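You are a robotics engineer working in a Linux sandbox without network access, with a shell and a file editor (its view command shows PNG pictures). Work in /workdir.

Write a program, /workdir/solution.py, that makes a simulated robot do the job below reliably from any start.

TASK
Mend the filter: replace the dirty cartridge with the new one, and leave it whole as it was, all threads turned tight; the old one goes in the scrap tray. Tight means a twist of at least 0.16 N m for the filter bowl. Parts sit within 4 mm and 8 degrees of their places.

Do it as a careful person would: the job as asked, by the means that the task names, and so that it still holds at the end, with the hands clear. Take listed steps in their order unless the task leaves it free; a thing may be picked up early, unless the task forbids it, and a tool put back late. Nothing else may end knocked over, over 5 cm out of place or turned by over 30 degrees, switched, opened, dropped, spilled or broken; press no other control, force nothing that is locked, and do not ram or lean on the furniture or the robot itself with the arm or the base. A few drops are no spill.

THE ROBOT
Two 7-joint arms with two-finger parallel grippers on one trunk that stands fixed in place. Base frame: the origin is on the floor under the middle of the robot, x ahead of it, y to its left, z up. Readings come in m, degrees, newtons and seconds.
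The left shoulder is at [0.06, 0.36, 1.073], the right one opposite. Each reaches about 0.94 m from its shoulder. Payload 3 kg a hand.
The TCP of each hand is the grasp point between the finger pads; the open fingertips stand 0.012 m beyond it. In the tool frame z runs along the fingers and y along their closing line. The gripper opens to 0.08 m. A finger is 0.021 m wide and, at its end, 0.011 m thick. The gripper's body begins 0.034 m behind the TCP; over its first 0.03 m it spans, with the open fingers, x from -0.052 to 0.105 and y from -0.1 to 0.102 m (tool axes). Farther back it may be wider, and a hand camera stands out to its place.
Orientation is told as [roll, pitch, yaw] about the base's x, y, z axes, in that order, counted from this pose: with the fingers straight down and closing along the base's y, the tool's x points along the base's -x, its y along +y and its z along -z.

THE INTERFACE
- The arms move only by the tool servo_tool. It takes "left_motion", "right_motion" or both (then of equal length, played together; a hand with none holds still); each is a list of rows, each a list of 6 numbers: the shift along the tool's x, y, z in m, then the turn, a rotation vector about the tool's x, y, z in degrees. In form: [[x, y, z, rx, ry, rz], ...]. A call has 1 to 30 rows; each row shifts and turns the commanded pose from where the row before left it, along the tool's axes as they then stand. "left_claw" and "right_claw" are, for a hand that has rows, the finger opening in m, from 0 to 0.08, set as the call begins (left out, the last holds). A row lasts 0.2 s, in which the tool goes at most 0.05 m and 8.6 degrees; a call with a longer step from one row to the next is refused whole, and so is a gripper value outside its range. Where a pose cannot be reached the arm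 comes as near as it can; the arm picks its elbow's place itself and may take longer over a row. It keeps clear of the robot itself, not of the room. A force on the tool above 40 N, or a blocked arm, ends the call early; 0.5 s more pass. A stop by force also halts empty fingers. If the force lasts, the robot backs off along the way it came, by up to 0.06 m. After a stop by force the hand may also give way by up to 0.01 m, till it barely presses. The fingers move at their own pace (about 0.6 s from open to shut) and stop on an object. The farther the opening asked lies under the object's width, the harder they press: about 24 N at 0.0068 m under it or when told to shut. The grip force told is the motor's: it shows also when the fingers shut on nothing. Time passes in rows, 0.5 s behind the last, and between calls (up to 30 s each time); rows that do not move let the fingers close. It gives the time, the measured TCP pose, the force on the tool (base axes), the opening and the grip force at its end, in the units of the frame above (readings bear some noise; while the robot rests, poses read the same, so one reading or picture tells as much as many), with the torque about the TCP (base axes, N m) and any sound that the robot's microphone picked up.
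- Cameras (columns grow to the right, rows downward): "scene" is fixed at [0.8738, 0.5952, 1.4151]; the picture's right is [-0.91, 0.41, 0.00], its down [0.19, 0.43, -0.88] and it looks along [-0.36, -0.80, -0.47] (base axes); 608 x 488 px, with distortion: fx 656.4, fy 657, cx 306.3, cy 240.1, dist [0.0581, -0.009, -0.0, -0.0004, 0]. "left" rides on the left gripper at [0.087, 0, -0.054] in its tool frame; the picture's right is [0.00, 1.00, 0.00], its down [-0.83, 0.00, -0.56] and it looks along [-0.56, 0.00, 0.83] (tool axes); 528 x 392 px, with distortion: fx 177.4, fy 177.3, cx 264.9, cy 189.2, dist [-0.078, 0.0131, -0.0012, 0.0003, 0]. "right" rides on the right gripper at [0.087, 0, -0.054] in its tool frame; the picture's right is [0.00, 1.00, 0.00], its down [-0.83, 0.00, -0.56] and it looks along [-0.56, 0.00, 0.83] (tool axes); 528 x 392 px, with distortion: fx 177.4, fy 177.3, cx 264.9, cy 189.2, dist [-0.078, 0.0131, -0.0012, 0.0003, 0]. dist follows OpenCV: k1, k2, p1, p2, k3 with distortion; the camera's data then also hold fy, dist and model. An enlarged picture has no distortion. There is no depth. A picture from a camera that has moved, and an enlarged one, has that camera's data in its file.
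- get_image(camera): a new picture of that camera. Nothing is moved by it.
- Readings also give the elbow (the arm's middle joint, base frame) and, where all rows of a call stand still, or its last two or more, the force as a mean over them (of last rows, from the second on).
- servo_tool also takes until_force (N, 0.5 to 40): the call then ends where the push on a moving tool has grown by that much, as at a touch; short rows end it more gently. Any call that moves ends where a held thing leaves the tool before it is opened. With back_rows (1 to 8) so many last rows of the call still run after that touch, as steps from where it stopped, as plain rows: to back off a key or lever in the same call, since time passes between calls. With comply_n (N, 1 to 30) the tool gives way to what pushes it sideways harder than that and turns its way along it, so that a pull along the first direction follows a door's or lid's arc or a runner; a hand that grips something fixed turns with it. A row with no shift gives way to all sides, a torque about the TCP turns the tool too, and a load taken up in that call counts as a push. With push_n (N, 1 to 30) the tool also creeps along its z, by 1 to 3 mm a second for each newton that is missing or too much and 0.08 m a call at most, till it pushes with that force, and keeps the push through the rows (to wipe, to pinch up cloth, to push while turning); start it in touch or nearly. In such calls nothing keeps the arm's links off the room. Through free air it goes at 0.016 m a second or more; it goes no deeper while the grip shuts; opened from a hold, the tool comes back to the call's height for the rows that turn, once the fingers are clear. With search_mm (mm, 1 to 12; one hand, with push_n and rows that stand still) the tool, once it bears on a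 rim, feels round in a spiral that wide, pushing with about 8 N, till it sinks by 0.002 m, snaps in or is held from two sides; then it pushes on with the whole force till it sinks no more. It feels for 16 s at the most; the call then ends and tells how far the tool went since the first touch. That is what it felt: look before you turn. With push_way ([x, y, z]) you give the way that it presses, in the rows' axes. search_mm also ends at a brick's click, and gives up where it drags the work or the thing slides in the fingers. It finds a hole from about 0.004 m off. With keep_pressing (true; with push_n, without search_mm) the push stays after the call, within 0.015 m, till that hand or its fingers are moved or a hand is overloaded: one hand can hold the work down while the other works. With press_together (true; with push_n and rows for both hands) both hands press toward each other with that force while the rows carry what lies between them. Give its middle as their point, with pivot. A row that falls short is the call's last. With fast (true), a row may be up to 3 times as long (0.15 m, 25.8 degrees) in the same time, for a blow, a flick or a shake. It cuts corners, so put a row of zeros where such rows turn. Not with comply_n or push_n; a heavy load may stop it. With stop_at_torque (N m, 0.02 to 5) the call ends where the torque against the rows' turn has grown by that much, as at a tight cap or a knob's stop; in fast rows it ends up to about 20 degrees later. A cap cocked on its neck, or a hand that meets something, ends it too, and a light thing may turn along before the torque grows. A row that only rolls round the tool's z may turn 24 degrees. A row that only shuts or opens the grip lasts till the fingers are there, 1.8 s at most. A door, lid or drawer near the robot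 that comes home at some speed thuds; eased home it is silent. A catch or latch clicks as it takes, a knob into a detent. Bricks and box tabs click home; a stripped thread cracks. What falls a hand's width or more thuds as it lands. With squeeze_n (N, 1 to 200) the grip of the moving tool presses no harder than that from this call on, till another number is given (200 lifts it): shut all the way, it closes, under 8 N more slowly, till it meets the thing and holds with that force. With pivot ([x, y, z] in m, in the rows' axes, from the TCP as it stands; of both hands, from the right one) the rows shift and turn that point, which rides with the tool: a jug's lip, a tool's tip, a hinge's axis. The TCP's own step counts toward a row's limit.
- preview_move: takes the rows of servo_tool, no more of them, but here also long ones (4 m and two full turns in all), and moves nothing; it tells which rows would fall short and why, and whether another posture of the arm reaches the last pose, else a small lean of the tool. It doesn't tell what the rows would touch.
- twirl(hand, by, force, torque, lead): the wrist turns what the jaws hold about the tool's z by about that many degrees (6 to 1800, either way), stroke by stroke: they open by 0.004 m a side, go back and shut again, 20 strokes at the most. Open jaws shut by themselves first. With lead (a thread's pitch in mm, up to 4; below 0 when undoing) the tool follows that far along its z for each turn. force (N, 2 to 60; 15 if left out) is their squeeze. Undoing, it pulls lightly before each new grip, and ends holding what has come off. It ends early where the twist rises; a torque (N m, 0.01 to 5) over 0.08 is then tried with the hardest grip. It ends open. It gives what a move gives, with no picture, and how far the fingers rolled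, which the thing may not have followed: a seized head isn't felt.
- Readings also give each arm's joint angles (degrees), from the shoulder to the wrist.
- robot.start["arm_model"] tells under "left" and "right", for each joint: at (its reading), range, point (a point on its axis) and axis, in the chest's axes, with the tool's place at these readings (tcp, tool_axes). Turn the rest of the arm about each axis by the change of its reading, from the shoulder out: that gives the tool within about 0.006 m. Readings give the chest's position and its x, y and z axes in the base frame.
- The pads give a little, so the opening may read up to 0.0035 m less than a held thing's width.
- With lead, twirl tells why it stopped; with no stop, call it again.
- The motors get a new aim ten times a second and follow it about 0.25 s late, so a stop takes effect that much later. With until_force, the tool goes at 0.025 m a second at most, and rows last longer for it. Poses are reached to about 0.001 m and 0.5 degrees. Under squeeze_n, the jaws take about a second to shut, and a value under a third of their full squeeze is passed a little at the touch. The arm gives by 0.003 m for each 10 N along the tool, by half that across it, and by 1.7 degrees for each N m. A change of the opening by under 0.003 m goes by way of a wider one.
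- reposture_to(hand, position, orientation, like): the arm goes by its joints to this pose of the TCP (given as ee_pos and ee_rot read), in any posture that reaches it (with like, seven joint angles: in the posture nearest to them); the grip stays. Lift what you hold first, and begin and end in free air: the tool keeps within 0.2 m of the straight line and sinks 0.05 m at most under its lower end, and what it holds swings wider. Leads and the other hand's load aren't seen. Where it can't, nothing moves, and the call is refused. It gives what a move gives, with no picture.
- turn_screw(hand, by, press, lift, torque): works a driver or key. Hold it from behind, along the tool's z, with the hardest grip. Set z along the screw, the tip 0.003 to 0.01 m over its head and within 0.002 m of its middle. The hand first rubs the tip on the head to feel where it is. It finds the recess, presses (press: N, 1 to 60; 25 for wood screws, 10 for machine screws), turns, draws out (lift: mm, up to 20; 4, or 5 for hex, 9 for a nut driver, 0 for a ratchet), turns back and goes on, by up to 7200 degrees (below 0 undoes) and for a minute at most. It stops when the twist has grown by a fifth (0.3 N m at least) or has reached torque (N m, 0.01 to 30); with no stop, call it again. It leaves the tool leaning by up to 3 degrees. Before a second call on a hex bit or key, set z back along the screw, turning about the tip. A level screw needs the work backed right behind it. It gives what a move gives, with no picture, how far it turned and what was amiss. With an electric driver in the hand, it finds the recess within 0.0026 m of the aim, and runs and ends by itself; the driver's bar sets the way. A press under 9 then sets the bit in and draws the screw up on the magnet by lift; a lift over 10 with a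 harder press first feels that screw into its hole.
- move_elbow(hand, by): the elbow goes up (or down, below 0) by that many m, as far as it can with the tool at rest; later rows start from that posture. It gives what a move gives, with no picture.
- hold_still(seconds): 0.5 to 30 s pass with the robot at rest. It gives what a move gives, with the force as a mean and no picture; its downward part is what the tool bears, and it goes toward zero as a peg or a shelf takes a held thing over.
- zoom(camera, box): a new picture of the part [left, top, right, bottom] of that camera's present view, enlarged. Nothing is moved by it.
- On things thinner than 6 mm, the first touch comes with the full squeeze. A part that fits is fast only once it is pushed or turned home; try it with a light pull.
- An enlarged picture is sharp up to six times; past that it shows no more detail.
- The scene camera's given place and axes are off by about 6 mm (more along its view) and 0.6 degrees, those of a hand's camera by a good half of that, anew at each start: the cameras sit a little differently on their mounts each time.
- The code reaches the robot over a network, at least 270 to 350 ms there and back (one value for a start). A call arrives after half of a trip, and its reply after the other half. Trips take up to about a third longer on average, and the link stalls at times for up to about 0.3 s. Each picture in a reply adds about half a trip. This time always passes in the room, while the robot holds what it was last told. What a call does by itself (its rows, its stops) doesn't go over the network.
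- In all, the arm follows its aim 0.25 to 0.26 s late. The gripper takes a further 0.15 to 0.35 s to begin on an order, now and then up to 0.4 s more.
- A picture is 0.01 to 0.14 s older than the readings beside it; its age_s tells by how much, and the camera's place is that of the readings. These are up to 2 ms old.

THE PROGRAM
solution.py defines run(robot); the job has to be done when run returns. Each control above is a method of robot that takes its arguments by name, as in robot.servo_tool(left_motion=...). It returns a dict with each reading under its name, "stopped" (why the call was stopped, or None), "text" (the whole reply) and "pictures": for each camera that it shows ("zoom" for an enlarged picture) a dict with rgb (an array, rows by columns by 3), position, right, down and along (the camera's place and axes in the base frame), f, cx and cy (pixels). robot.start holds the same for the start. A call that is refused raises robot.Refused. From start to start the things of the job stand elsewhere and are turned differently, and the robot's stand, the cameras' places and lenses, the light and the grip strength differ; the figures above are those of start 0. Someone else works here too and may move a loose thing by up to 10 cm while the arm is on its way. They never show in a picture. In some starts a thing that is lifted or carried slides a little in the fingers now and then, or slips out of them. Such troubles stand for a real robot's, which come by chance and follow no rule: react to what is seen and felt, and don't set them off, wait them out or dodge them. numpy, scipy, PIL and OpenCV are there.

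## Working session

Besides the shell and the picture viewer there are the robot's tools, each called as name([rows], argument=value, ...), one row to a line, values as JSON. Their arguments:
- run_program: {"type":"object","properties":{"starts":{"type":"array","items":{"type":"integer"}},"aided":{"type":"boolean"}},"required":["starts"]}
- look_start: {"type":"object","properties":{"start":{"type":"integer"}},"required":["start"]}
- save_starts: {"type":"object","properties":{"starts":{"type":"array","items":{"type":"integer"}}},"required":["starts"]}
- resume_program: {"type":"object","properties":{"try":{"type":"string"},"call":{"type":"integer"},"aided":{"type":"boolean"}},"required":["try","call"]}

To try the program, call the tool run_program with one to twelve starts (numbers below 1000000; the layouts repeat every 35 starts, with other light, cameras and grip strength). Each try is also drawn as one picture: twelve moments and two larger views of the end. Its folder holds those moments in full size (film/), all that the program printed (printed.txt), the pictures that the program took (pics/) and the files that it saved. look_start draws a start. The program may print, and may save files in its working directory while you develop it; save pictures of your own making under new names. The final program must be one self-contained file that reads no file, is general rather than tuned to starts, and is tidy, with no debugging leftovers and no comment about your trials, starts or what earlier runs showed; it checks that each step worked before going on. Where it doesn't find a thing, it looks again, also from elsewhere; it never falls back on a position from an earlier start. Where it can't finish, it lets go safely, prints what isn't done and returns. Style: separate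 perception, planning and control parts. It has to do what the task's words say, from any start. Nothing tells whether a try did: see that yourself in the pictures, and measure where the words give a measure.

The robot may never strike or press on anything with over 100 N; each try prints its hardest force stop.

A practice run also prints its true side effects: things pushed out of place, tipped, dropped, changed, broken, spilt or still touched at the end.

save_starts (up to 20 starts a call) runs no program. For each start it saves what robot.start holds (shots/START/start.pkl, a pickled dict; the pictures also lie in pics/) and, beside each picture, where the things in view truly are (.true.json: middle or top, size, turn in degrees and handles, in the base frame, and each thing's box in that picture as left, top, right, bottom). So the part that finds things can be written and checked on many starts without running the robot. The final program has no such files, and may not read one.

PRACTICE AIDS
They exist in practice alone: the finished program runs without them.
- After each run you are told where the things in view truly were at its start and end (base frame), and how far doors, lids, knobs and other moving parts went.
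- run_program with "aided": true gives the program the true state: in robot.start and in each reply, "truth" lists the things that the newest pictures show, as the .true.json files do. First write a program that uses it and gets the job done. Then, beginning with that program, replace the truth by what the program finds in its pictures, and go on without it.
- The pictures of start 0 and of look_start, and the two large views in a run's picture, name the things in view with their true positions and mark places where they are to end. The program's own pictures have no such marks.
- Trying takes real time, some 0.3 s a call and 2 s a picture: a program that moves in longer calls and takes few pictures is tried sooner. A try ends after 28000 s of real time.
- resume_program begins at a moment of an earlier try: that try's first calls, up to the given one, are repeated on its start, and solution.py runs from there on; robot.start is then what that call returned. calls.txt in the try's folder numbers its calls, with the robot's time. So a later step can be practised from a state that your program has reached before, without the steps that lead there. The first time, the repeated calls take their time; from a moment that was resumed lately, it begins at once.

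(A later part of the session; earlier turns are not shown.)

```bash
cd /workdir && cat src/c_plan.py src/d_ctl.py
```

```text
# ======================================================================================
# Planning
# ======================================================================================

TOOL_DOWN = np.diag([-1.0, 1.0, -1.0])
SHOULDERS = {"left": np.array([0.06, 0.36, 1.073]), "right": np.array([0.06, -0.36, 1.073])}
WRIST_BACK, WRIST_ASIDE = 0.207, 0.088   # from the TCP to the wrist: along the tool, and across it
ARM_SPAN = 0.705                         # from the shoulder to the wrist, a little short of straight
YAW_SPAN = 135                           # the roll that the last joint has to spare either way
TRAVEL_HEIGHT = 0.125                    # of the TCP over the table, about
MARGIN = 0.020                           # kept under a carried part, which may slide in the fingers
ROCKING_TILT = 22                        # let go at this tilt or less, a part rocks onto its end


@dataclass(frozen=True)
class HandPose:
    """A place of the TCP, the yaw of the upright hand, and a level rotation vector that then leans it."""
    position: np.ndarray
    yaw: float
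    lean: np.ndarray

    @property
    def axes(self):
        return turn(self.lean) @ turn(self.yaw * UP) @ TOOL_DOWN

    def at(self, z):
        return replace(self, position=at_height(self.position, z))

    def shifted(self, by):
        return replace(self, position=self.position + by)

    def to_tool(self, pose):
        return replace(pose, centre=(pose.centre - self.position) @ self.axes, axis=pose.axis @ self.axes)

    def to_base(self, pose):
        return replace(pose, centre=self.position + self.axes @ pose.centre, axis=self.axes @ pose.axis)


def upright(position, yaw):
    return HandPose(position, yaw, np.zeros(3))


def rows_between(start, end, step, angle):
    """Rows for servo_tool that lead straight from one hand pose to another."""
    turning = abs(end.yaw - start.yaw) + length(end.lean - start.lean)
    count = int(np.ceil(max(length(end.position - start.position) / step, turning / angle, 1)))
    poses = [HandPose(start.position + share * (end.position - start.position),
                      start.yaw + share * (end.yaw - start.yaw), start.lean + share * (end.lean - start.lean))
             for share in np.linspace(0, 1, count + 1)]
    return [[*map(float, (after.position - before.position) @ before.axes),
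             *map(float, Rotation.from_matrix(before.axes.T @ after.axes).as_rotvec(degrees=True))]
            for before, after in zip(poses, poses[1:])]


def middle_yaw(side, position):
    """The yaw at which the last joint is in the middle of its range."""
    return bearing(position - SHOULDERS[side]) + (45 if side == "right" else -45)


def usable_yaws(side, position, first, step):
    """Every yaw that is a whole number of steps from the first and that the last joint allows."""
    middle = middle_yaw(side, position)
    offsets = wrap(first + np.arange(0, 360, step) - middle)
    return middle + offsets[abs(offsets) <= YAW_SPAN]


def wrist_place(side, hand):
    along = hand.axes[:, 2]
    back = hand.position - WRIST_BACK * along
    return back + WRIST_ASIDE * unit(np.cross(along, np.cross(SHOULDERS[side] - back, along)))


def stretch(side, hand):
    """How much farther the wrist is from the shoulder than it should go; below 0 is in easy reach."""
    return length(wrist_place(side, hand) - SHOULDERS[side]) - ARM_SPAN


def outward(side, position):
    """The rotation vector, per degree, that points the fingers away from the shoulder."""
    return unit(np.cross(position - SHOULDERS[side], UP))


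def lean_to_reach(side, position):
    """The least outward lean with which the hand gets to a place."""
    leans = [angle * outward(side, position) for angle in range(0, 31, 3)]
    return next((lean for lean in leans if stretch(side, HandPose(position, 0, lean)) <= 0), leans[-1])


def choose_side(places):
    """The arm that has to stretch least to get to all of the places."""
    return min(SHOULDERS, key=lambda side: max(stretch(side, upright(place, 0)) for place in places))


def hand_boxes(opening):
    """Low and high corners of the fingers, the gripper's body and its neck, in tool axes."""
    jaw = opening / 2
    return np.array([[[-0.0105, jaw, -0.034], [0.0105, jaw + 0.016, 0.012]],
                     [[-0.0105, -jaw - 0.016, -0.034], [0.0105, -jaw, 0.012]],
                     [[-0.052, -0.102, -0.10], [0.105, 0.102, -0.034]],
                     [[-0.065, -0.065, -0.27], [0.065, 0.065, -0.10]]])


def overhang(hand, opening, load=None):
    """How far below the TCP the hand reaches, with its load: a shape and its pose in tool axes."""
    boxes, rise = hand_boxes(opening), hand.axes[2]
    lowest = np.minimum(boxes[:, 0] * rise, boxes[:, 1] * rise).sum(axis=1).min()
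    if load:
        part = hand.to_base(load[1])
        lowest = min(lowest, part.centre[2] - part.extent(load[0])[2] - hand.position[2])
    return -lowest


def cylinder_points(pose, radius, size):
    ring = heading(np.arange(0, 360, 20))[:, :2] @ np.linalg.svd(pose.axis[None])[2][1:]
    disc = np.vstack([radius * ring, radius / 2 * ring[::2]])
    return (pose.centre + np.linspace(-size / 2, size / 2, 7)[:, None, None] * pose.axis + disc).reshape(-1, 3)


def tray_points(tray):
    along = np.linspace(-1, 1, 17)
    edges = [np.stack([along, np.full_like(along, end)], axis=1) for end in (-1, 1)]
    rim = np.vstack(edges + [edge[:, ::-1] for edge in edges]) * tray.half @ tray.axes
    return tray.centre + rim + (TRAY_HEIGHT - TRAY_FLOOR) * UP


def in_tray(tray, pose):
    offset = pose.centre - tray.centre
    return bool(np.all(abs(tray.axes @ offset) < tray.half - 0.01) and offset[2] < 0.03)


class Scene:
    """What an arm has to keep clear of: the table, the known things on it and the clutter about them."""

    def __init__(self, side, table, things, tray):
        """`things` are shapes with their poses."""
        foot = table.foot
        solids = [cylinder_points(Pose(foot + 0.015 * UP, UP), 0.036, 0.030),
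                  cylinder_points(Pose(foot + PEG_HEIGHT / 2 * UP, UP), 0.007, PEG_HEIGHT)]
        solids += [cylinder_points(pose, shape.radius, shape.length) for shape, pose in things]
        self.solids = np.vstack(solids + ([tray_points(tray)] if tray else []))
        self.side, self.table, self.tray = side, table, tray
        self.clutter = table.clutter()

    def ceiling(self):
        return self.solids[:, 2].max()

    def cost(self, hand, opening):
        """How unwelcome a hand pose is, by what it comes close to; infinite where it can't be."""
        floor = self.table.foot[2]
        over_table = hand.position[2] - overhang(hand, opening) - floor
        if over_table < 0.001 or stretch(self.side, hand) > 0.012:
            return np.inf
        boxes, axes = hand_boxes(opening), hand.axes

        def gaps(points):
            local = ((points - hand.position) @ axes)[:, None]
            return length(np.maximum(np.maximum(boxes[:, 0] - local, local - boxes[:, 1]), 0))

        clutter = self.clutter[apart(self.clutter, hand.position) > CARTRIDGE.radius + 0.008]
        fingers = np.sum(gaps(clutter + 0.02 * UP)[:, :2] < 0.006)
        body = np.sum(gaps(clutter + 0.075 * UP)[:, 2:] < 0.005)
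        low_wrist = max(floor + 0.15 - wrist_place(self.side, hand)[2], 0)
        squeeze = max(0.015 - gaps(self.solids).min(), 0) / 0.015
        return 30 * squeeze ** 2 + 0.5 * fingers + 0.02 * body + 200 * low_wrist + 0.05 * length(hand.lean)

    def ranked(self, hands, opening, yaw):
        """The possible hand poses, best first; among equals, those closest to a yaw."""
        costs = [self.cost(hand, opening) + 0.01 * abs(wrap(hand.yaw - yaw)) for hand in hands]
        return [hands[index] for index in np.argsort(costs) if np.isfinite(costs[index])]

    def free_spots(self, near, count=3):
        """Roomy places on the table in easy reach, well away from the filter and not far from a place."""
        cells, room = self.table.cells[::2, ::2].reshape(-1, 3), self.table.room()[::2, ::2].ravel()
        cells, room = cells[room > 0.035], room[room > 0.035]
        room = np.minimum(room, apart(cells[:, None], self.solids[::3]).min(axis=1))
        cost = (5 * np.maximum(0.075 - room, 0) + 5 * np.maximum(0.125 - apart(cells, self.table.foot), 0)
                + apart(cells, near))
        cost[room < 0.035] = np.inf
        if self.tray:
            cost[np.all(abs((cells - self.tray.centre) @ self.tray.axes.T) < self.tray.half, axis=1)] = np.inf
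        spots = []
        for index in np.argsort(cost)[:np.isfinite(cost).sum()]:
            spot = cells[index]
            if (all(apart(spot, other) > 0.05 for other in spots)
                    and stretch(self.side, upright(spot + TRAVEL_HEIGHT * UP, 0)) <= 0):
                spots.append(spot)
                if len(spots) == count:
                    break
        return spots


def grasps_from_above(side, shape, pose, depth, floor):
    """Ways to take a standing part, so deep below its top, with the hand about upright."""
    position = pose.centre + (shape.length / 2 - depth) * pose.axis
    lean = lean_to_reach(side, at_height(position, floor + TRAVEL_HEIGHT))
    return [HandPose(position, yaw, lean) for yaw in usable_yaws(side, position, 0, 15)]


def grasps_across(side, shape, pose, leans):
    """Ways to take a fallen part across its axis, with the hand leant toward the end that belongs on top."""
    if pose.tilt > 135:
        position = pose.centre - (shape.length / 2 - 0.020) * pose.axis
        return [HandPose(position, yaw, angle * heading(yaw + 90))
                for yaw in usable_yaws(side, position, 0, 30) for lean in leans for angle in (lean, -lean)]
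    hands = []
    for top in ([pose.axis, -pose.axis] if shape is CARTRIDGE else [pose.axis]):
        position = pose.centre + (shape.length / 2 - 0.017) * top + 0.004 * UP
        hands += [HandPose(position, yaw, lean * unit(np.cross(UP, top)))
                  for yaw in usable_yaws(side, position, bearing(top), 180) for lean in leans]
    return hands


def hand_for(shape, grip, spot, yaw, slack=0.0, most_lean=90.0):
    """The hand pose that rests a held part on a spot, upright to within the slack."""
    lean = swing(upright(spot, yaw).axes @ grip.axis, UP)
    hand = HandPose(np.zeros(3), yaw, unit(lean) * np.clip(length(lean) - slack, 0, most_lean))
    part = hand.to_base(grip)
    return hand.shifted(spot + part.extent(shape)[2] * UP - part.centre)


def placements(side, shape, grip, spots, first_yaw, slack=0.0, most_lean=90.0):
    return [hand_for(shape, grip, spot, yaw, slack, most_lean)
            for spot in spots for yaw in usable_yaws(side, spot, first_yaw, 15)]


def grip_on(shape, hand, pose):
    """A part's pose in tool axes. A cartridge's top is whichever end is nearer to the palm."""
    grip = hand.to_tool(pose)
    return replace(grip, axis=-grip.axis) if shape is CARTRIDGE and grip.axis[2] > 0 else grip


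def righting_moves(scene, shape, pose, opening, spots):
    """Pairs of a grasp and a placement that turn a fallen part toward upright, best first."""
    moves = []
    for grasp in grasps_across(scene.side, shape, pose, (12, 22, 32, 42)):
        cost = scene.cost(grasp, opening)
        if np.isfinite(cost):
            grip = grip_on(shape, grasp, pose)
            most_lean = 70 - length(grasp.lean) if pose.tilt > 135 else 90
            options = placements(scene.side, shape, grip, spots, 0, ROCKING_TILT, most_lean)[::2]
            for place in scene.ranked(options, opening, grasp.yaw)[:3]:
                total = cost + scene.cost(place, opening) + 20 * apart(place.position, grasp.position)
                moves.append((total, grasp, place))
    return [move[1:] for move in sorted(moves, key=lambda move: move[0])]


# ======================================================================================
# Control
# ======================================================================================

STILL = [[0.0] * 6]
MOST_ROWS = 30


class Arm:
    """One arm with its gripper. Moves start from the measured pose."""

    def __init__(self, robot, side):
        self.robot, self.side = robot, side
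        self.least_opening = None   # below this, the fingers have lost what they held
        self.read(robot.start)

    def read(self, reply):
        self.position = np.array(reply[self.side + "_ee_pos"], float)
        self.axes = Rotation.from_euler("xyz", reply[self.side + "_ee_rot"], degrees=True).as_matrix() @ TOOL_DOWN
        self.opening = reply[self.side + "_opening"]
        self.twist = reply[self.side + "_ft_torque"][2]
        lean = swing(-UP, self.axes[:, 2])
        middle = middle_yaw(self.side, self.position)
        yaw = middle + wrap(bearing(-turn(-lean) @ self.axes[:, 0]) - middle)
        self.pose = HandPose(self.position, yaw, lean)

    def play(self, rows, opening=None, **options):
        """Runs rows, and tells whether a stop that was asked for cut them short."""
        for first in range(0, len(rows), MOST_ROWS):
            call = {self.side + "_motion": rows[first:first + MOST_ROWS], **options}
            if opening is not None:
                call[self.side + "_claw"] = opening
            reply = self.robot.servo_tool(**call)
            self.read(reply)
            if self.least_opening and self.opening < self.least_opening:
                self.least_opening = None
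                raise Setback("the part slipped out of the fingers")
            if reply["stopped"]:
                if "asked" not in reply["stopped"]:
                    raise Setback(reply["stopped"])
                return True
        return False

    def can_follow(self, waypoints):
        poses = [self.pose, *waypoints]
        rows = [row for start, end in zip(poses, poses[1:]) for row in rows_between(start, end, 0.5, 45)]
        try:
            return "fall short" not in self.robot.preview_move(**{self.side + "_motion": rows})["text"]
        except self.robot.Refused:
            return False

    def move(self, target, opening=None):
        step = 0.02 if self.least_opening else 0.035
        self.play(rows_between(self.pose, target, step, 8), opening)
        if length(self.position - target.position) > 0.015:
            raise Setback("the arm fell short of its aim")

    def settle(self, target):
        """Moves to a pose and trims what the joints' friction leaves over."""
        self.move(target)
        for _ in range(3):
            miss = target.position - self.position
            if length(miss[:2]) < 0.0006 and abs(miss[2]) < 0.0015:
                return
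            self.move(self.pose.shifted(0.7 * miss))

    def feel(self, rise, force, step=0.003):
        """Moves straight up or down, and tells whether a touch stopped it."""
        return self.play(rows_between(self.pose, self.pose.shifted(rise * UP), step, 8), until_force=force)

    def open(self, opening):
        self.least_opening = None
        self.play(STILL, opening)

    def close_on(self, shape):
        self.play(STILL, 0.0)
        if abs(self.opening - 2 * shape.radius + 0.002) > 0.005:
            raise Setback("the fingers didn't close on the part")
        self.least_opening = shape.radius

    def screw(self, degrees, pitch, **options):
        """Rolls the hand clockwise, as seen from behind it, along a thread."""
        count = int(np.ceil(abs(degrees) / 8))
        return self.play([[0, 0, pitch * degrees / 360 / count, 0, 0, degrees / count]] * count, **options)

    def steady_twist(self):
        """The torque about the vertical, as the mean of a few readings."""
        readings = []
        for _ in range(4):
            self.read(self.robot.hold_still(seconds=0.5))
            readings.append(self.twist)
        return np.mean(readings)
```

```bash
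cd /workdir && cat src/e_job.py dbg.py
```

```text
# ======================================================================================
# The job
# ======================================================================================

PITCH = 0.002        # of the bowl's thread
STROKE = 185         # one turn of the wrist
MOST_STROKES = 8
TIGHT_TWIST = 0.24   # N m; half as much again as the task asks
MOST_STEPS = 24


@dataclass(eq=False)
class Part:
    name: str
    shape: Shape
    grip_depth: float
    pose: Pose = None    # where it was last seen; None if it can't be found
    spin: float = 0.0    # how far the hand has turned it about the vertical

    @property
    def opening(self):
        return min(2 * self.shape.radius + 0.028, 0.08)


class Job:
    def __init__(self, robot):
        self.robot = robot
        self.arms = {side: Arm(robot, side) for side in SHOULDERS}
        self.bowl = Part("bowl", BOWL, 0.025)
        self.old = Part("dirty cartridge", CARTRIDGE, 0.016)
        self.new = Part("new cartridge", CARTRIDGE, 0.016)
        self.arm = self.camera = self.table = self.tray = self.seat = None
        self.held = self.grip = None
        self.thread = "tight"   # or "loose", or "jammed"

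    # ---- what is known

    @property
    def parts(self):
        return self.bowl, self.old, self.new

    @property
    def foot(self):
        return self.seat.centre - SEAT_HEIGHT * UP

    def scene(self, without=None):
        things = [(part.shape, part.pose) for part in self.parts if part.pose and part not in (without, self.held)]
        return Scene(self.arm.side, self.table, things, self.tray)

    def is_seated(self, part, rise=0.003):
        """Whether a part is on the filter's axis and at most so much above its place."""
        return bool(part.pose and apart(part.pose.centre, self.seat.centre) < 0.004 and part.pose.tilt < 6
                    and -0.004 < part.pose.centre[2] - self.seat.centre[2] < rise)

    def bowl_is_on(self):
        return self.is_seated(self.bowl, rise=0.012)

    def is_scrapped(self):
        return bool(self.old.pose and self.tray and in_tray(self.tray, self.old.pose))

    def left_to_do(self):
        if self.seat is None or self.table is None:
            return ["finding the filter, and all that follows"]
        done = {"dirty cartridge into the scrap tray": self.is_scrapped(),
                "new cartridge into the filter": self.is_seated(self.new),
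                "bowl on and tight": self.is_seated(self.bowl) and self.thread == "tight"}
        return [name for name, is_done in done.items() if not is_done]

    # ---- looking

    def park(self, arm):
        shoulder = SHOULDERS[arm.side]
        arm.move(upright(shoulder + [0.34, np.sign(shoulder[1]) * 0.09, 0.13], 0))

    def first_looks(self):
        """Yields cameras that may see the work: the fixed one, then each hand's from several places."""
        fixed = Camera(self.robot, "scene")
        yield fixed
        for arm in self.arms.values():
            self.park(arm)
        yield fixed
        for side, arm in self.arms.items():
            camera, shoulder = Camera(self.robot, side, arm), SHOULDERS[side]
            for ahead, inward in ((0.55, 0.33), (0.42, 0.33), (0.5, 0.1)):
                arm.move(upright(shoulder + [ahead, -np.sign(shoulder[1]) * inward, 0.08], 0))
                yield camera
            self.park(arm)

    def find_filter(self):
        """Finds the closed filter roughly, with the new cartridge and the tray if they show."""
        middle = sum(SHOULDERS.values()) / 2 + [0.6, 0, 0]
        stances = [(UP, lattice(middle - drop * UP, (0.42, 0.5, 0), 0.003)) for drop in np.arange(0.05, 0.36, 0.05)]
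        for camera in self.first_looks():
            self.seat = next((pose for pose, _ in camera.search(CLOSED_FILTER, [stances]) if pose.tilt < 10), None)
            if self.seat:
                self.old.pose = self.bowl.pose = self.seat = replace(self.seat, axis=UP)
                self.new.pose = self.search(camera, self.new)
                self.tray = find_tray(camera.whole(), self.foot)
                return
        raise Failure("the filter is nowhere to be seen")

    def choose_arm(self):
        places = [self.foot + 0.2 * UP] + ([self.new.pose.centre] if self.new.pose else [])
        self.arm = self.arms[choose_side(places)]
        for arm in self.arms.values():
            if arm is not self.arm:
                self.park(arm)
        self.camera = Camera(self.robot, self.arm.side, self.arm)

    def calibrate(self):
        """Looks at the filter from several sides, for its exact place and the hand camera's error."""
        side, sightings = self.arm.side, []
        middle, reach = middle_yaw(side, self.seat.centre), 0.022
        expected = self.seat
        self.arm.move(upright(self.foot + 0.2 * UP, self.arm.pose.yaw))
        for yaw, lean in ((100, 10), (45, 28), (0, 0), (-45, 28), (-90, 0), (-60, 14), (20, 14), (75, 0)):
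            hand = HandPose(expected.centre, middle + yaw, lean * outward(side, expected.centre))
            self.arm.move(hand.shifted(-(0.075 if sightings else 0.095) * hand.axes[:, 2]))
            seen = self.camera.confirm(CLOSED_FILTER, expected, reach)
            if seen:
                sightings.append((self.arm.axes, seen.centre))
                shift, centre, miss = camera_shift(sightings)
                expected, reach = Pose(centre, UP), 0.014
                if len(sightings) >= 5 and miss < 0.0015:
                    self.camera.shift = shift
                    self.old.pose = self.bowl.pose = self.seat = expected
                    self.table = TableMap(self.foot)
                    return
                if len(sightings) >= 5:
                    del sightings[np.argmax([length(place + axes @ shift - centre) for axes, place in sightings])]
        raise Failure("the hand's camera doesn't see the filter plainly")

    def overviews(self):
        """Takes the hand to one high viewpoint after another, and maps the table from each."""
        side = self.arm.side
        ahead = middle_yaw(side, self.foot)
        for back, aside, yaw in ((0.10, 0, 0), (0.02, 0, ahead + 100), (0.02, 0, ahead - 100),
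                                 (0.02, 0, ahead), (0.2, 0.1, 0), (0.2, -0.1, 0)):
            position = self.foot + [-back, aside, 0.21]
            self.travel(HandPose(position, yaw, lean_to_reach(side, position)), 0.08)
            view = self.camera.whole()
            self.table.add(view, self.camera.clear_rows())
            yield view

    def search(self, camera, part):
        """Looks for a part anywhere on the table, standing or fallen."""
        others = [other.pose.centre for other in self.parts
                  if other is not part and other.shape is part.shape and other.pose]
        stance_sets = (resting_stances(part.shape, self.foot, fallen) for fallen in (False, True))
        for pose, view in camera.search(part.shape, stance_sets):
            bottom = pose.centre[2] - pose.extent(part.shape)[2] - self.foot[2]
            if not -0.015 < bottom < 0.09 or any(length(pose.centre - other) < 0.025 for other in others):
                continue
            if part is self.bowl or pleats_are_brown(view, pose) is (part is self.old):
                return pose
        return None

    def review(self, parts):
        """Looks from on high until the tray and these parts are found, or no viewpoint is left."""
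        expected = [(part, part.pose) for part in parts]
        for part in parts:
            part.pose = None
        tray = None
        for view in self.overviews():
            if not (tray and tray.whole):
                tray = find_tray(view, self.foot) or tray
            for part, pose in expected:
                part.pose = part.pose or (pose and self.camera.confirm(part.shape, pose, 0.014))
            for part in parts:
                part.pose = part.pose or self.search(self.camera, part)
            if tray and all(part.pose for part in parts):
                break
        self.tray = tray

    def check_grip(self):
        """Measures how the held part sits in the fingers, and tells whether it could."""
        hand = self.arm.pose
        expected = hand.to_base(self.grip)
        if expected.tilt > 30:
            return False
        expected = replace(expected, centre=expected.centre - 0.010 * UP)
        seen = self.camera.confirm(self.held.shape, expected, (0.006, 0.006, 0.016))
        if seen:
            self.grip = grip_on(self.held.shape, self.arm.pose, seen)
        return bool(seen)

    # ---- moving and handling

    def clear_height(self, *hands):
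        """The TCP's height at which the hand and its load pass over everything in these postures."""
        load = self.held and (self.held.shape, self.grip)
        return self.scene().ceiling() + MARGIN + max(overhang(hand, 0.08, load) for hand in hands)

    def rise(self, target=None):
        """Goes straight up until the way to a target is clear, allowing for a load that has slid."""
        for _ in range(3):
            here = self.arm.pose
            height = self.clear_height(here, target or here)
            if here.position[2] > height - 0.004:
                return
            self.arm.move(here.at(height))
            if self.held:
                self.check_grip()

    def travel(self, target, opening=None):
        """Takes the hand over a pose, or to it if it is high enough."""
        self.rise(target)
        self.arm.move(target.at(max(target.position[2], self.clear_height(self.arm.pose, target))), opening)

    def route(self, *hands):
        """The waypoints of travelling to each of these poses in turn."""
        height = self.clear_height(self.arm.pose, *hands)
        return [self.arm.pose.at(height)] + [stop for hand in hands for stop in (hand.at(height), hand, hand.at(height))]

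    def first_reachable(self, hands):
        for hand in hands[:12]:
            if self.arm.can_follow(self.route(hand)):
                return hand
        raise Setback("no pose of the hand fits there")

    def hover(self, part, plan):
        """Brings the open hand over a part, following it if it has moved. `plan` gives the hand's poses."""
        for _ in range(4):
            hands = plan()
            self.travel(hands[0], part.opening)
            expected, seen = part.pose, self.camera.confirm(part.shape, part.pose, 0.016)
            if not seen:
                raise Setback(f"the {part.name} is no longer where it was")
            part.pose = seen
            if abs(seen.axis @ expected.axis) > 0.995 and length(seen.centre - expected.centre) < 0.008:
                return hands[0].shifted(seen.centre - expected.centre), *hands[1:]
        raise Setback(f"the {part.name} doesn't keep still")

    def lower_to(self, hand):
        """Lowers the open hand from over a grasp to it."""
        self.arm.settle(hand.at(self.arm.position[2]))
        if self.arm.feel(hand.position[2] - self.arm.position[2], force=6, step=0.005):
            raise Setback("the hand met something on its way down")

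    def close_on(self, part):
        self.arm.close_on(part.shape)
        grip = grip_on(part.shape, self.arm.pose, part.pose)
        self.held, self.grip = part, replace(grip, centre=grip.centre * [1, 0, 1])
        part.spin -= self.arm.pose.yaw

    def let_go(self, opening):
        part, self.held = self.held, None
        part.pose = self.arm.pose.to_base(self.grip)
        part.spin += self.arm.pose.yaw
        self.arm.open(opening)

    def take(self, part, grasp):
        """Goes down to a part, looks that it is between the fingers, and grips it."""
        self.lower_to(grasp)
        seen = self.camera.confirm(part.shape, part.pose, 0.008)
        if seen and length(seen.centre - part.pose.centre) > 0.002:
            grasp, part.pose = grasp.shifted((seen.centre - part.pose.centre) * [1, 1, 0]), seen
        self.arm.settle(grasp)
        self.close_on(part)

    def pick(self, part):
        """Takes a part with the hand about upright, whether it stands or lies."""
        def plan():
            if part.pose.tilt < 45:
                hands = grasps_from_above(self.arm.side, part.shape, part.pose, part.grip_depth, self.foot[2])
            else:
                hands = grasps_across(self.arm.side, part.shape, part.pose, (0, 12, 22))
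            return [self.first_reachable(self.scene(part).ranked(hands, part.opening, self.arm.pose.yaw))]

        self.take(part, *self.hover(part, plan))
        self.rise()

    def choose_place(self, spots, slack=0.0, yaw=None):
        yaw = self.arm.pose.yaw if yaw is None else yaw
        hands = placements(self.arm.side, self.held.shape, self.grip, spots, yaw, slack)
        return self.first_reachable(self.scene().ranked(hands, self.held.opening, yaw))

    def set_down(self, hand):
        """Lowers the held part from over a placement until it rests, and lets go."""
        part = self.held
        self.arm.move(hand.shifted(0.03 * UP))
        if not self.arm.feel(-0.042, force=4):
            raise Setback(f"nothing bore the {part.name}")
        self.let_go(part.opening)
        self.rise()

    def expect(self, part, pose, reach=0.012):
        """Looks whether a part has come to rest as meant, and where it is if not."""
        part.pose = self.camera.confirm(part.shape, pose, reach)
        if not part.pose:
            part.pose = pose
            self.review([part])

    def put_aside(self):
        """Stands the held part on a free spot of the table."""
        part = self.held
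        standing = self.arm.pose.to_base(self.grip).tilt < 45
        hand = self.choose_place(self.scene().free_spots(self.arm.position), slack=0 if standing else 90)
        self.travel(hand)
        self.set_down(hand)
        self.expect(part, part.pose)

    def align(self, hand, bottom):
        """Holds the part upright over the filter's axis with its lower end at a height."""
        part, spot = self.held, at_height(self.foot, bottom)
        for _ in range(5):
            if not self.check_grip():
                raise Setback(f"the {part.name} doesn't show plainly in the fingers")
            pose = self.arm.pose.to_base(self.grip)
            lower_end = pose.centre - part.shape.length / 2 * pose.axis
            if apart(lower_end, spot) < 0.001 and abs(lower_end[2] - bottom) < 0.004 and pose.tilt < 2:
                return
            self.arm.settle(hand_for(part.shape, self.grip, spot, hand.yaw))
        if apart(lower_end, spot) > 0.003:
            raise Setback(f"the {part.name} won't line up with the filter")

    def lower_onto_filter(self, force):
        """Lowers the held part until it rests, and tells how far above its place that is."""
        over = self.arm.pose.to_base(self.grip).centre[2] - self.seat.centre[2]
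        if not self.arm.feel(-over - 0.006, force, step=0.002):
            raise Setback(f"the {self.held.name} didn't come to rest on the filter")
        self.check_grip()
        return self.arm.pose.to_base(self.grip).centre[2] - self.seat.centre[2]

    def grip_bowl(self, yaw):
        """Takes hold of the bowl where it sits on the neck, ready for a stroke."""
        self.bowl.pose = Pose(at_height(self.foot, self.bowl.pose.centre[2]), UP)
        hand = upright(self.bowl.pose.centre + (BOWL.length / 2 - self.bowl.grip_depth) * UP, yaw)
        if length(self.arm.position - hand.position) > 0.005:
            self.travel(hand, self.bowl.opening)
            self.lower_to(hand)
        self.arm.settle(hand)
        self.close_on(self.bowl)

    # ---- the steps

    def stand_up(self, part):
        """Turns a fallen part toward upright and lets it rock onto its end on a free spot."""
        def plan():
            scene = self.scene(part)
            spots = scene.free_spots(part.pose.centre)
            for move in righting_moves(scene, part.shape, part.pose, part.opening, spots)[:16]:
                if self.arm.can_follow(self.route(*move)):
                    return move
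            raise Setback(f"the hand can't get at the fallen {part.name}")

        grasp, place = self.hover(part, plan)
        self.take(part, grasp)
        self.travel(place)
        self.set_down(place)
        self.review([part])

    def take_off_bowl(self):
        start = middle_yaw(self.arm.side, self.foot) - STROKE / 2
        for _ in range(MOST_STROKES):
            self.grip_bowl(start)
            self.thread = "loose"
            if self.arm.screw(-STROKE, PITCH, stop_at_torque=0.8):
                raise Failure("the bowl is seized")
            turned = self.arm.pose
            if not self.arm.feel(0.005, force=6, step=0.002):
                self.rise()
                self.put_aside()
                return
            self.arm.move(turned)
            self.let_go(0.068)
        raise Failure("the bowl doesn't come off")

    def clear_bowl_away(self):
        self.pick(self.bowl)
        self.put_aside()

    def scrap_old(self):
        self.pick(self.old)
        for _ in range(4):
            hand = self.choose_place([self.tray.centre], slack=0 if self.old.pose.tilt < 45 else 90)
            self.travel(hand)
            expected, self.tray = self.tray, find_tray(self.camera.whole(), self.foot)
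            if not self.tray:
                raise Setback("the tray is no longer where it was")
            if self.tray.whole and apart(self.tray.centre, expected.centre) < 0.012:
                break
        self.set_down(hand)
        self.expect(self.old, self.old.pose)

    def seat_new(self):
        self.pick(self.new)
        hand = self.choose_place([self.foot + (SEAT_HEIGHT - CARTRIDGE.length / 2) * UP])
        self.travel(hand)
        for _ in range(3):
            self.align(hand, self.foot[2] + PEG_HEIGHT + 0.008)
            if self.lower_onto_filter(force=7) < 0.010:
                self.let_go(self.new.opening)
                self.rise()
                self.expect(self.new, self.seat)
                return
            self.arm.move(self.arm.pose.shifted(0.015 * UP))
        raise Setback("the new cartridge doesn't go over the peg")

    def put_on_bowl(self):
        self.pick(self.bowl)
        as_it_was = wrap(-self.bowl.spin)
        hand = self.choose_place([self.foot + (SEAT_HEIGHT - BOWL.length / 2) * UP], yaw=as_it_was)
        self.travel(hand)
        self.align(hand, self.seat.centre[2] + CARTRIDGE.length / 2 + 0.008)
        for _ in range(3):
            self.align(hand, self.foot[2] + PEG_HEIGHT - 0.004)
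            if self.lower_onto_filter(force=5) < 0.0065:
                self.let_go(self.bowl.opening)
                self.rise()
                self.expect(self.bowl, self.bowl.pose)
                self.expect(self.new, self.seat)
                return
            self.arm.move(self.arm.pose.shifted(0.010 * UP))
        raise Setback("the bowl doesn't go over the neck")

    def tighten_bowl(self):
        start = middle_yaw(self.arm.side, self.foot) + STROKE / 2
        for _ in range(MOST_STROKES):
            self.grip_bowl(start)
            snug = self.arm.screw(STROKE, PITCH, stop_at_torque=0.15)
            tight = snug and self.draw_up()
            self.let_go(0.068)
            if tight:
                self.rise()
                self.expect(self.bowl, self.seat)
                self.thread = "tight" if self.is_seated(self.bowl, rise=0.002) else "jammed"
                return
        self.thread = "jammed"

    def draw_up(self):
        """Turns the snug bowl on in small steps, and tells whether it got tight."""
        for _ in range(12):
            self.arm.screw(2.5, PITCH)
            if self.arm.steady_twist() >= TIGHT_TWIST:
                return True
        return False

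    # ---- the order of the steps

    def next_step(self):
        """The step that is due by what has been seen, or None if none is."""
        for part in (self.bowl, self.new):
            if not part.pose:
                raise Failure(f"the {part.name} can't be found")
        old_inside = bool(self.old.pose and apart(self.old.pose.centre, self.foot) < 0.03)
        if self.old.pose and not self.tray:
            raise Failure("the scrap tray can't be found")
        if self.bowl_is_on():
            if not self.is_seated(self.new) or self.thread == "jammed":
                return self.take_off_bowl
        elif apart(self.bowl.pose.centre, self.foot) < 0.07 and self.bowl.pose.tilt < 45:
            return self.clear_bowl_away
        elif self.bowl.pose.tilt >= 45:
            return lambda: self.stand_up(self.bowl)
        if old_inside or (self.old.pose and not self.is_scrapped()):
            return self.scrap_old
        if not self.is_seated(self.new):
            return self.seat_new if self.new.pose.tilt < 45 else lambda: self.stand_up(self.new)
        if not self.bowl_is_on():
            return self.put_on_bowl
        return None if self.thread == "tight" else self.tighten_bowl

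    def make_safe(self):
        """Puts down what the hand holds, and takes it up out of the way."""
        if self.held and not self.arm.least_opening:
            self.held.pose, self.held = self.arm.pose.to_base(self.grip), None
        if self.held is self.bowl and self.arm.pose.to_base(self.grip).centre[2] < self.seat.centre[2] + 0.006 \
                and apart(self.arm.position, self.foot) < 0.01:
            self.let_go(self.bowl.opening)
        if self.held:
            self.rise()
            self.put_aside()
        elif self.arm.opening > 0.005:
            self.arm.open(min(self.arm.opening + 0.01, 0.08))
        self.rise()

    def work(self):
        self.find_filter()
        self.choose_arm()
        self.calibrate()
        self.review([self.new])
        reviewed = False
        for _ in range(MOST_STEPS):
            try:
                step = self.next_step()
                if step:
                    reviewed = False
                    step()
                    continue
                if reviewed:
                    return
                self.review(self.parts)
                reviewed = True
            except Setback as setback:
                print(f"Setback: {setback}.")
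                self.recover()
        raise Failure("too many setbacks")

    def recover(self):
        for _ in range(3):
            try:
                self.make_safe()
                self.review(self.parts)
                return
            except Setback as setback:
                print(f"Setback: {setback}.")
        raise Failure("the hand can't get clear")


def run(robot):
    job = Job(robot)
    try:
        job.work()
    except (Setback, Failure, robot.Refused) as trouble:
        print(f"Stopped: {trouble}.")
        if job.table:
            try:
                job.make_safe()
            except (Setback, robot.Refused) as further:
                print(f"Stopped: {further}.")
    undone = job.left_to_do()
    print("Not done: " + "; ".join(undone) + "." if undone else "The filter is mended.")


# ---------------- debugging wrapper
import builtins, time, functools, pickle
_LOG=open('log.txt','w');_T={};_CLK=[0,0];_DATA=[]
def _log(*a): builtins.print(f'[{_CLK[1]} {_CLK[0]:.0f}]',*a,file=_LOG,flush=True)
def print(*a): _log('PRINT',*a); builtins.print(*a)
def _f(x):
    if isinstance(x,Pose): return f'P({(x.centre*1000).round(1)} tilt {x.tilt:.1f} hd {bearing(x.axis):.0f} s {x.support:.2f})'
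    if isinstance(x,HandPose): return f'H({(x.position*1000).round(1)} yaw {x.yaw:.0f} lean {x.lean[:2].round(1)})'
    if isinstance(x,Shape): return 'CART' if x is CARTRIDGE else 'BOWL' if x is BOWL else 'FILT'
    if isinstance(x,Part): return x.name
    if isinstance(x,Tray): return f'Tray({x.centre.round(3)} {x.half.round(3)} {x.whole})'
    if isinstance(x,np.ndarray): return str(x.round(4)) if x.size<10 else 'arr'
    if isinstance(x,(list,tuple)): return '['+','.join(_f(y) for y in x[:4])+(f'..{len(x)}' if len(x)>4 else '')+']'
    if isinstance(x,(float,np.floating)): return f'{x:.4f}'
    if isinstance(x,(int,str,bool,np.bool_)) or x is None: return str(x)
    return type(x).__name__
def _tr():
    return ' '.join(f"{n[:6]}{np.round(np.array(_T[n]['centre'])*1000).astype(int)}t{_T[n]['tilt']}y{_T[n]['yaw']:.0f}" for n in ('filter bowl','dirty cartridge','cartridge') if n in _T)
def _wrap(owner,name,pre=False,truth=False):
    fn=getattr(owner,name) if owner else globals()[name]
    @functools.wraps(fn)
    def w(*a,**k):
        args=' '.join(_f(x) for x in (a[1:] if owner else a))
        if pre:_log('>>',name,args,_tr() if truth else '')
        r=fn(*a,**k)
        if not pre:_log('  ',name,args,'->',_f(r),_tr() if truth else '', (_f(a[0].pose)+f' op {a[0].opening}') if owner is Arm else '')
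        return r
    if owner:setattr(owner,name,w)
    else:globals()[name]=w
for _n in 'stand_up take_off_bowl clear_bowl_away scrap_old seat_new put_on_bowl tighten_bowl review make_safe calibrate put_aside'.split(): _wrap(Job,_n,True,True)
for _n in 'first_reachable lower_onto_filter search'.split(): _wrap(Job,_n)
for _n in 'settle feel close_on screw steady_twist'.split(): _wrap(Arm,_n)
_wrap(None,'match_near',truth=True)
for _n in 'camera_shift find_tray pleats_are_brown'.split(): _wrap(None,_n)
_wrap(Scene,'free_spots')
class _Spy:
    def __init__(s,r): s._r=r;s.start=r.start;s.Refused=r.Refused;s._note(r.start)
    def _note(s,r):
        _CLK[0]=r.get('clock',_CLK[0])
        for t in r.get('truth',[]):
            if 'centre' in t:_T[t['name']]=t
    def __getattr__(s,n):
        def f(**k):
            r=getattr(s._r,n)(**k);_CLK[1]+=1;s._note(r)
            e=[l for l in r['text'].split('\n') if l and not l.startswith(('left_','right_','chest','clock')) and 'allow' not in l and 'as much as was asked' not in l and 'has an f' not in l and 'every row is in' not in l]
            if e and n not in('zoom','get_image'):_log('     TEXT',n,str(e)[:260])
            return r
        return f
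_mn=match_near
def match_near(view,shape,expected,reach):
    r=_mn(view,shape,expected,reach)
    _DATA.append(dict(call=_CLK[1],pic=view._pic,shift=view._shift,shape=_f(shape),expected=(expected.centre,expected.axis),reach=reach,result=r and (r.centre,r.axis,r.support),truth={k:dict(v) for k,v in _T.items()}))
    return r
_vi=View.__init__
def _vinit(s,picture,shift=0.0): _vi(s,picture,shift);s._pic=picture;s._shift=shift
View.__init__=_vinit
_cv=Camera._view
def _cview(s,reply,key):
    v=_cv(s,reply,key);d=length(v.eye-s.lens().eye)
    if d>0.0004:_log('     CREEP',round(d*1000,1))
    return v
Camera._view=_cview
_run=run;_JOB=[]
_ji=Job.__init__
def _jinit(s,r): _ji(s,r);_JOB.append(s)
Job.__init__=_jinit
def run(robot):
    try: _run(_Spy(robot))
    finally:
        _log('END',_tr());pickle.dump(_DATA,open('fits.pkl','wb'))
        if _JOB and _JOB[0].table:
            t=_JOB[0].table;cv2.imwrite('tablemap.png',cv2.resize((t.bare*150+t.seen*80).astype(np.uint8)[::-1,::-1],None,fx=3,fy=3,interpolation=0))
```

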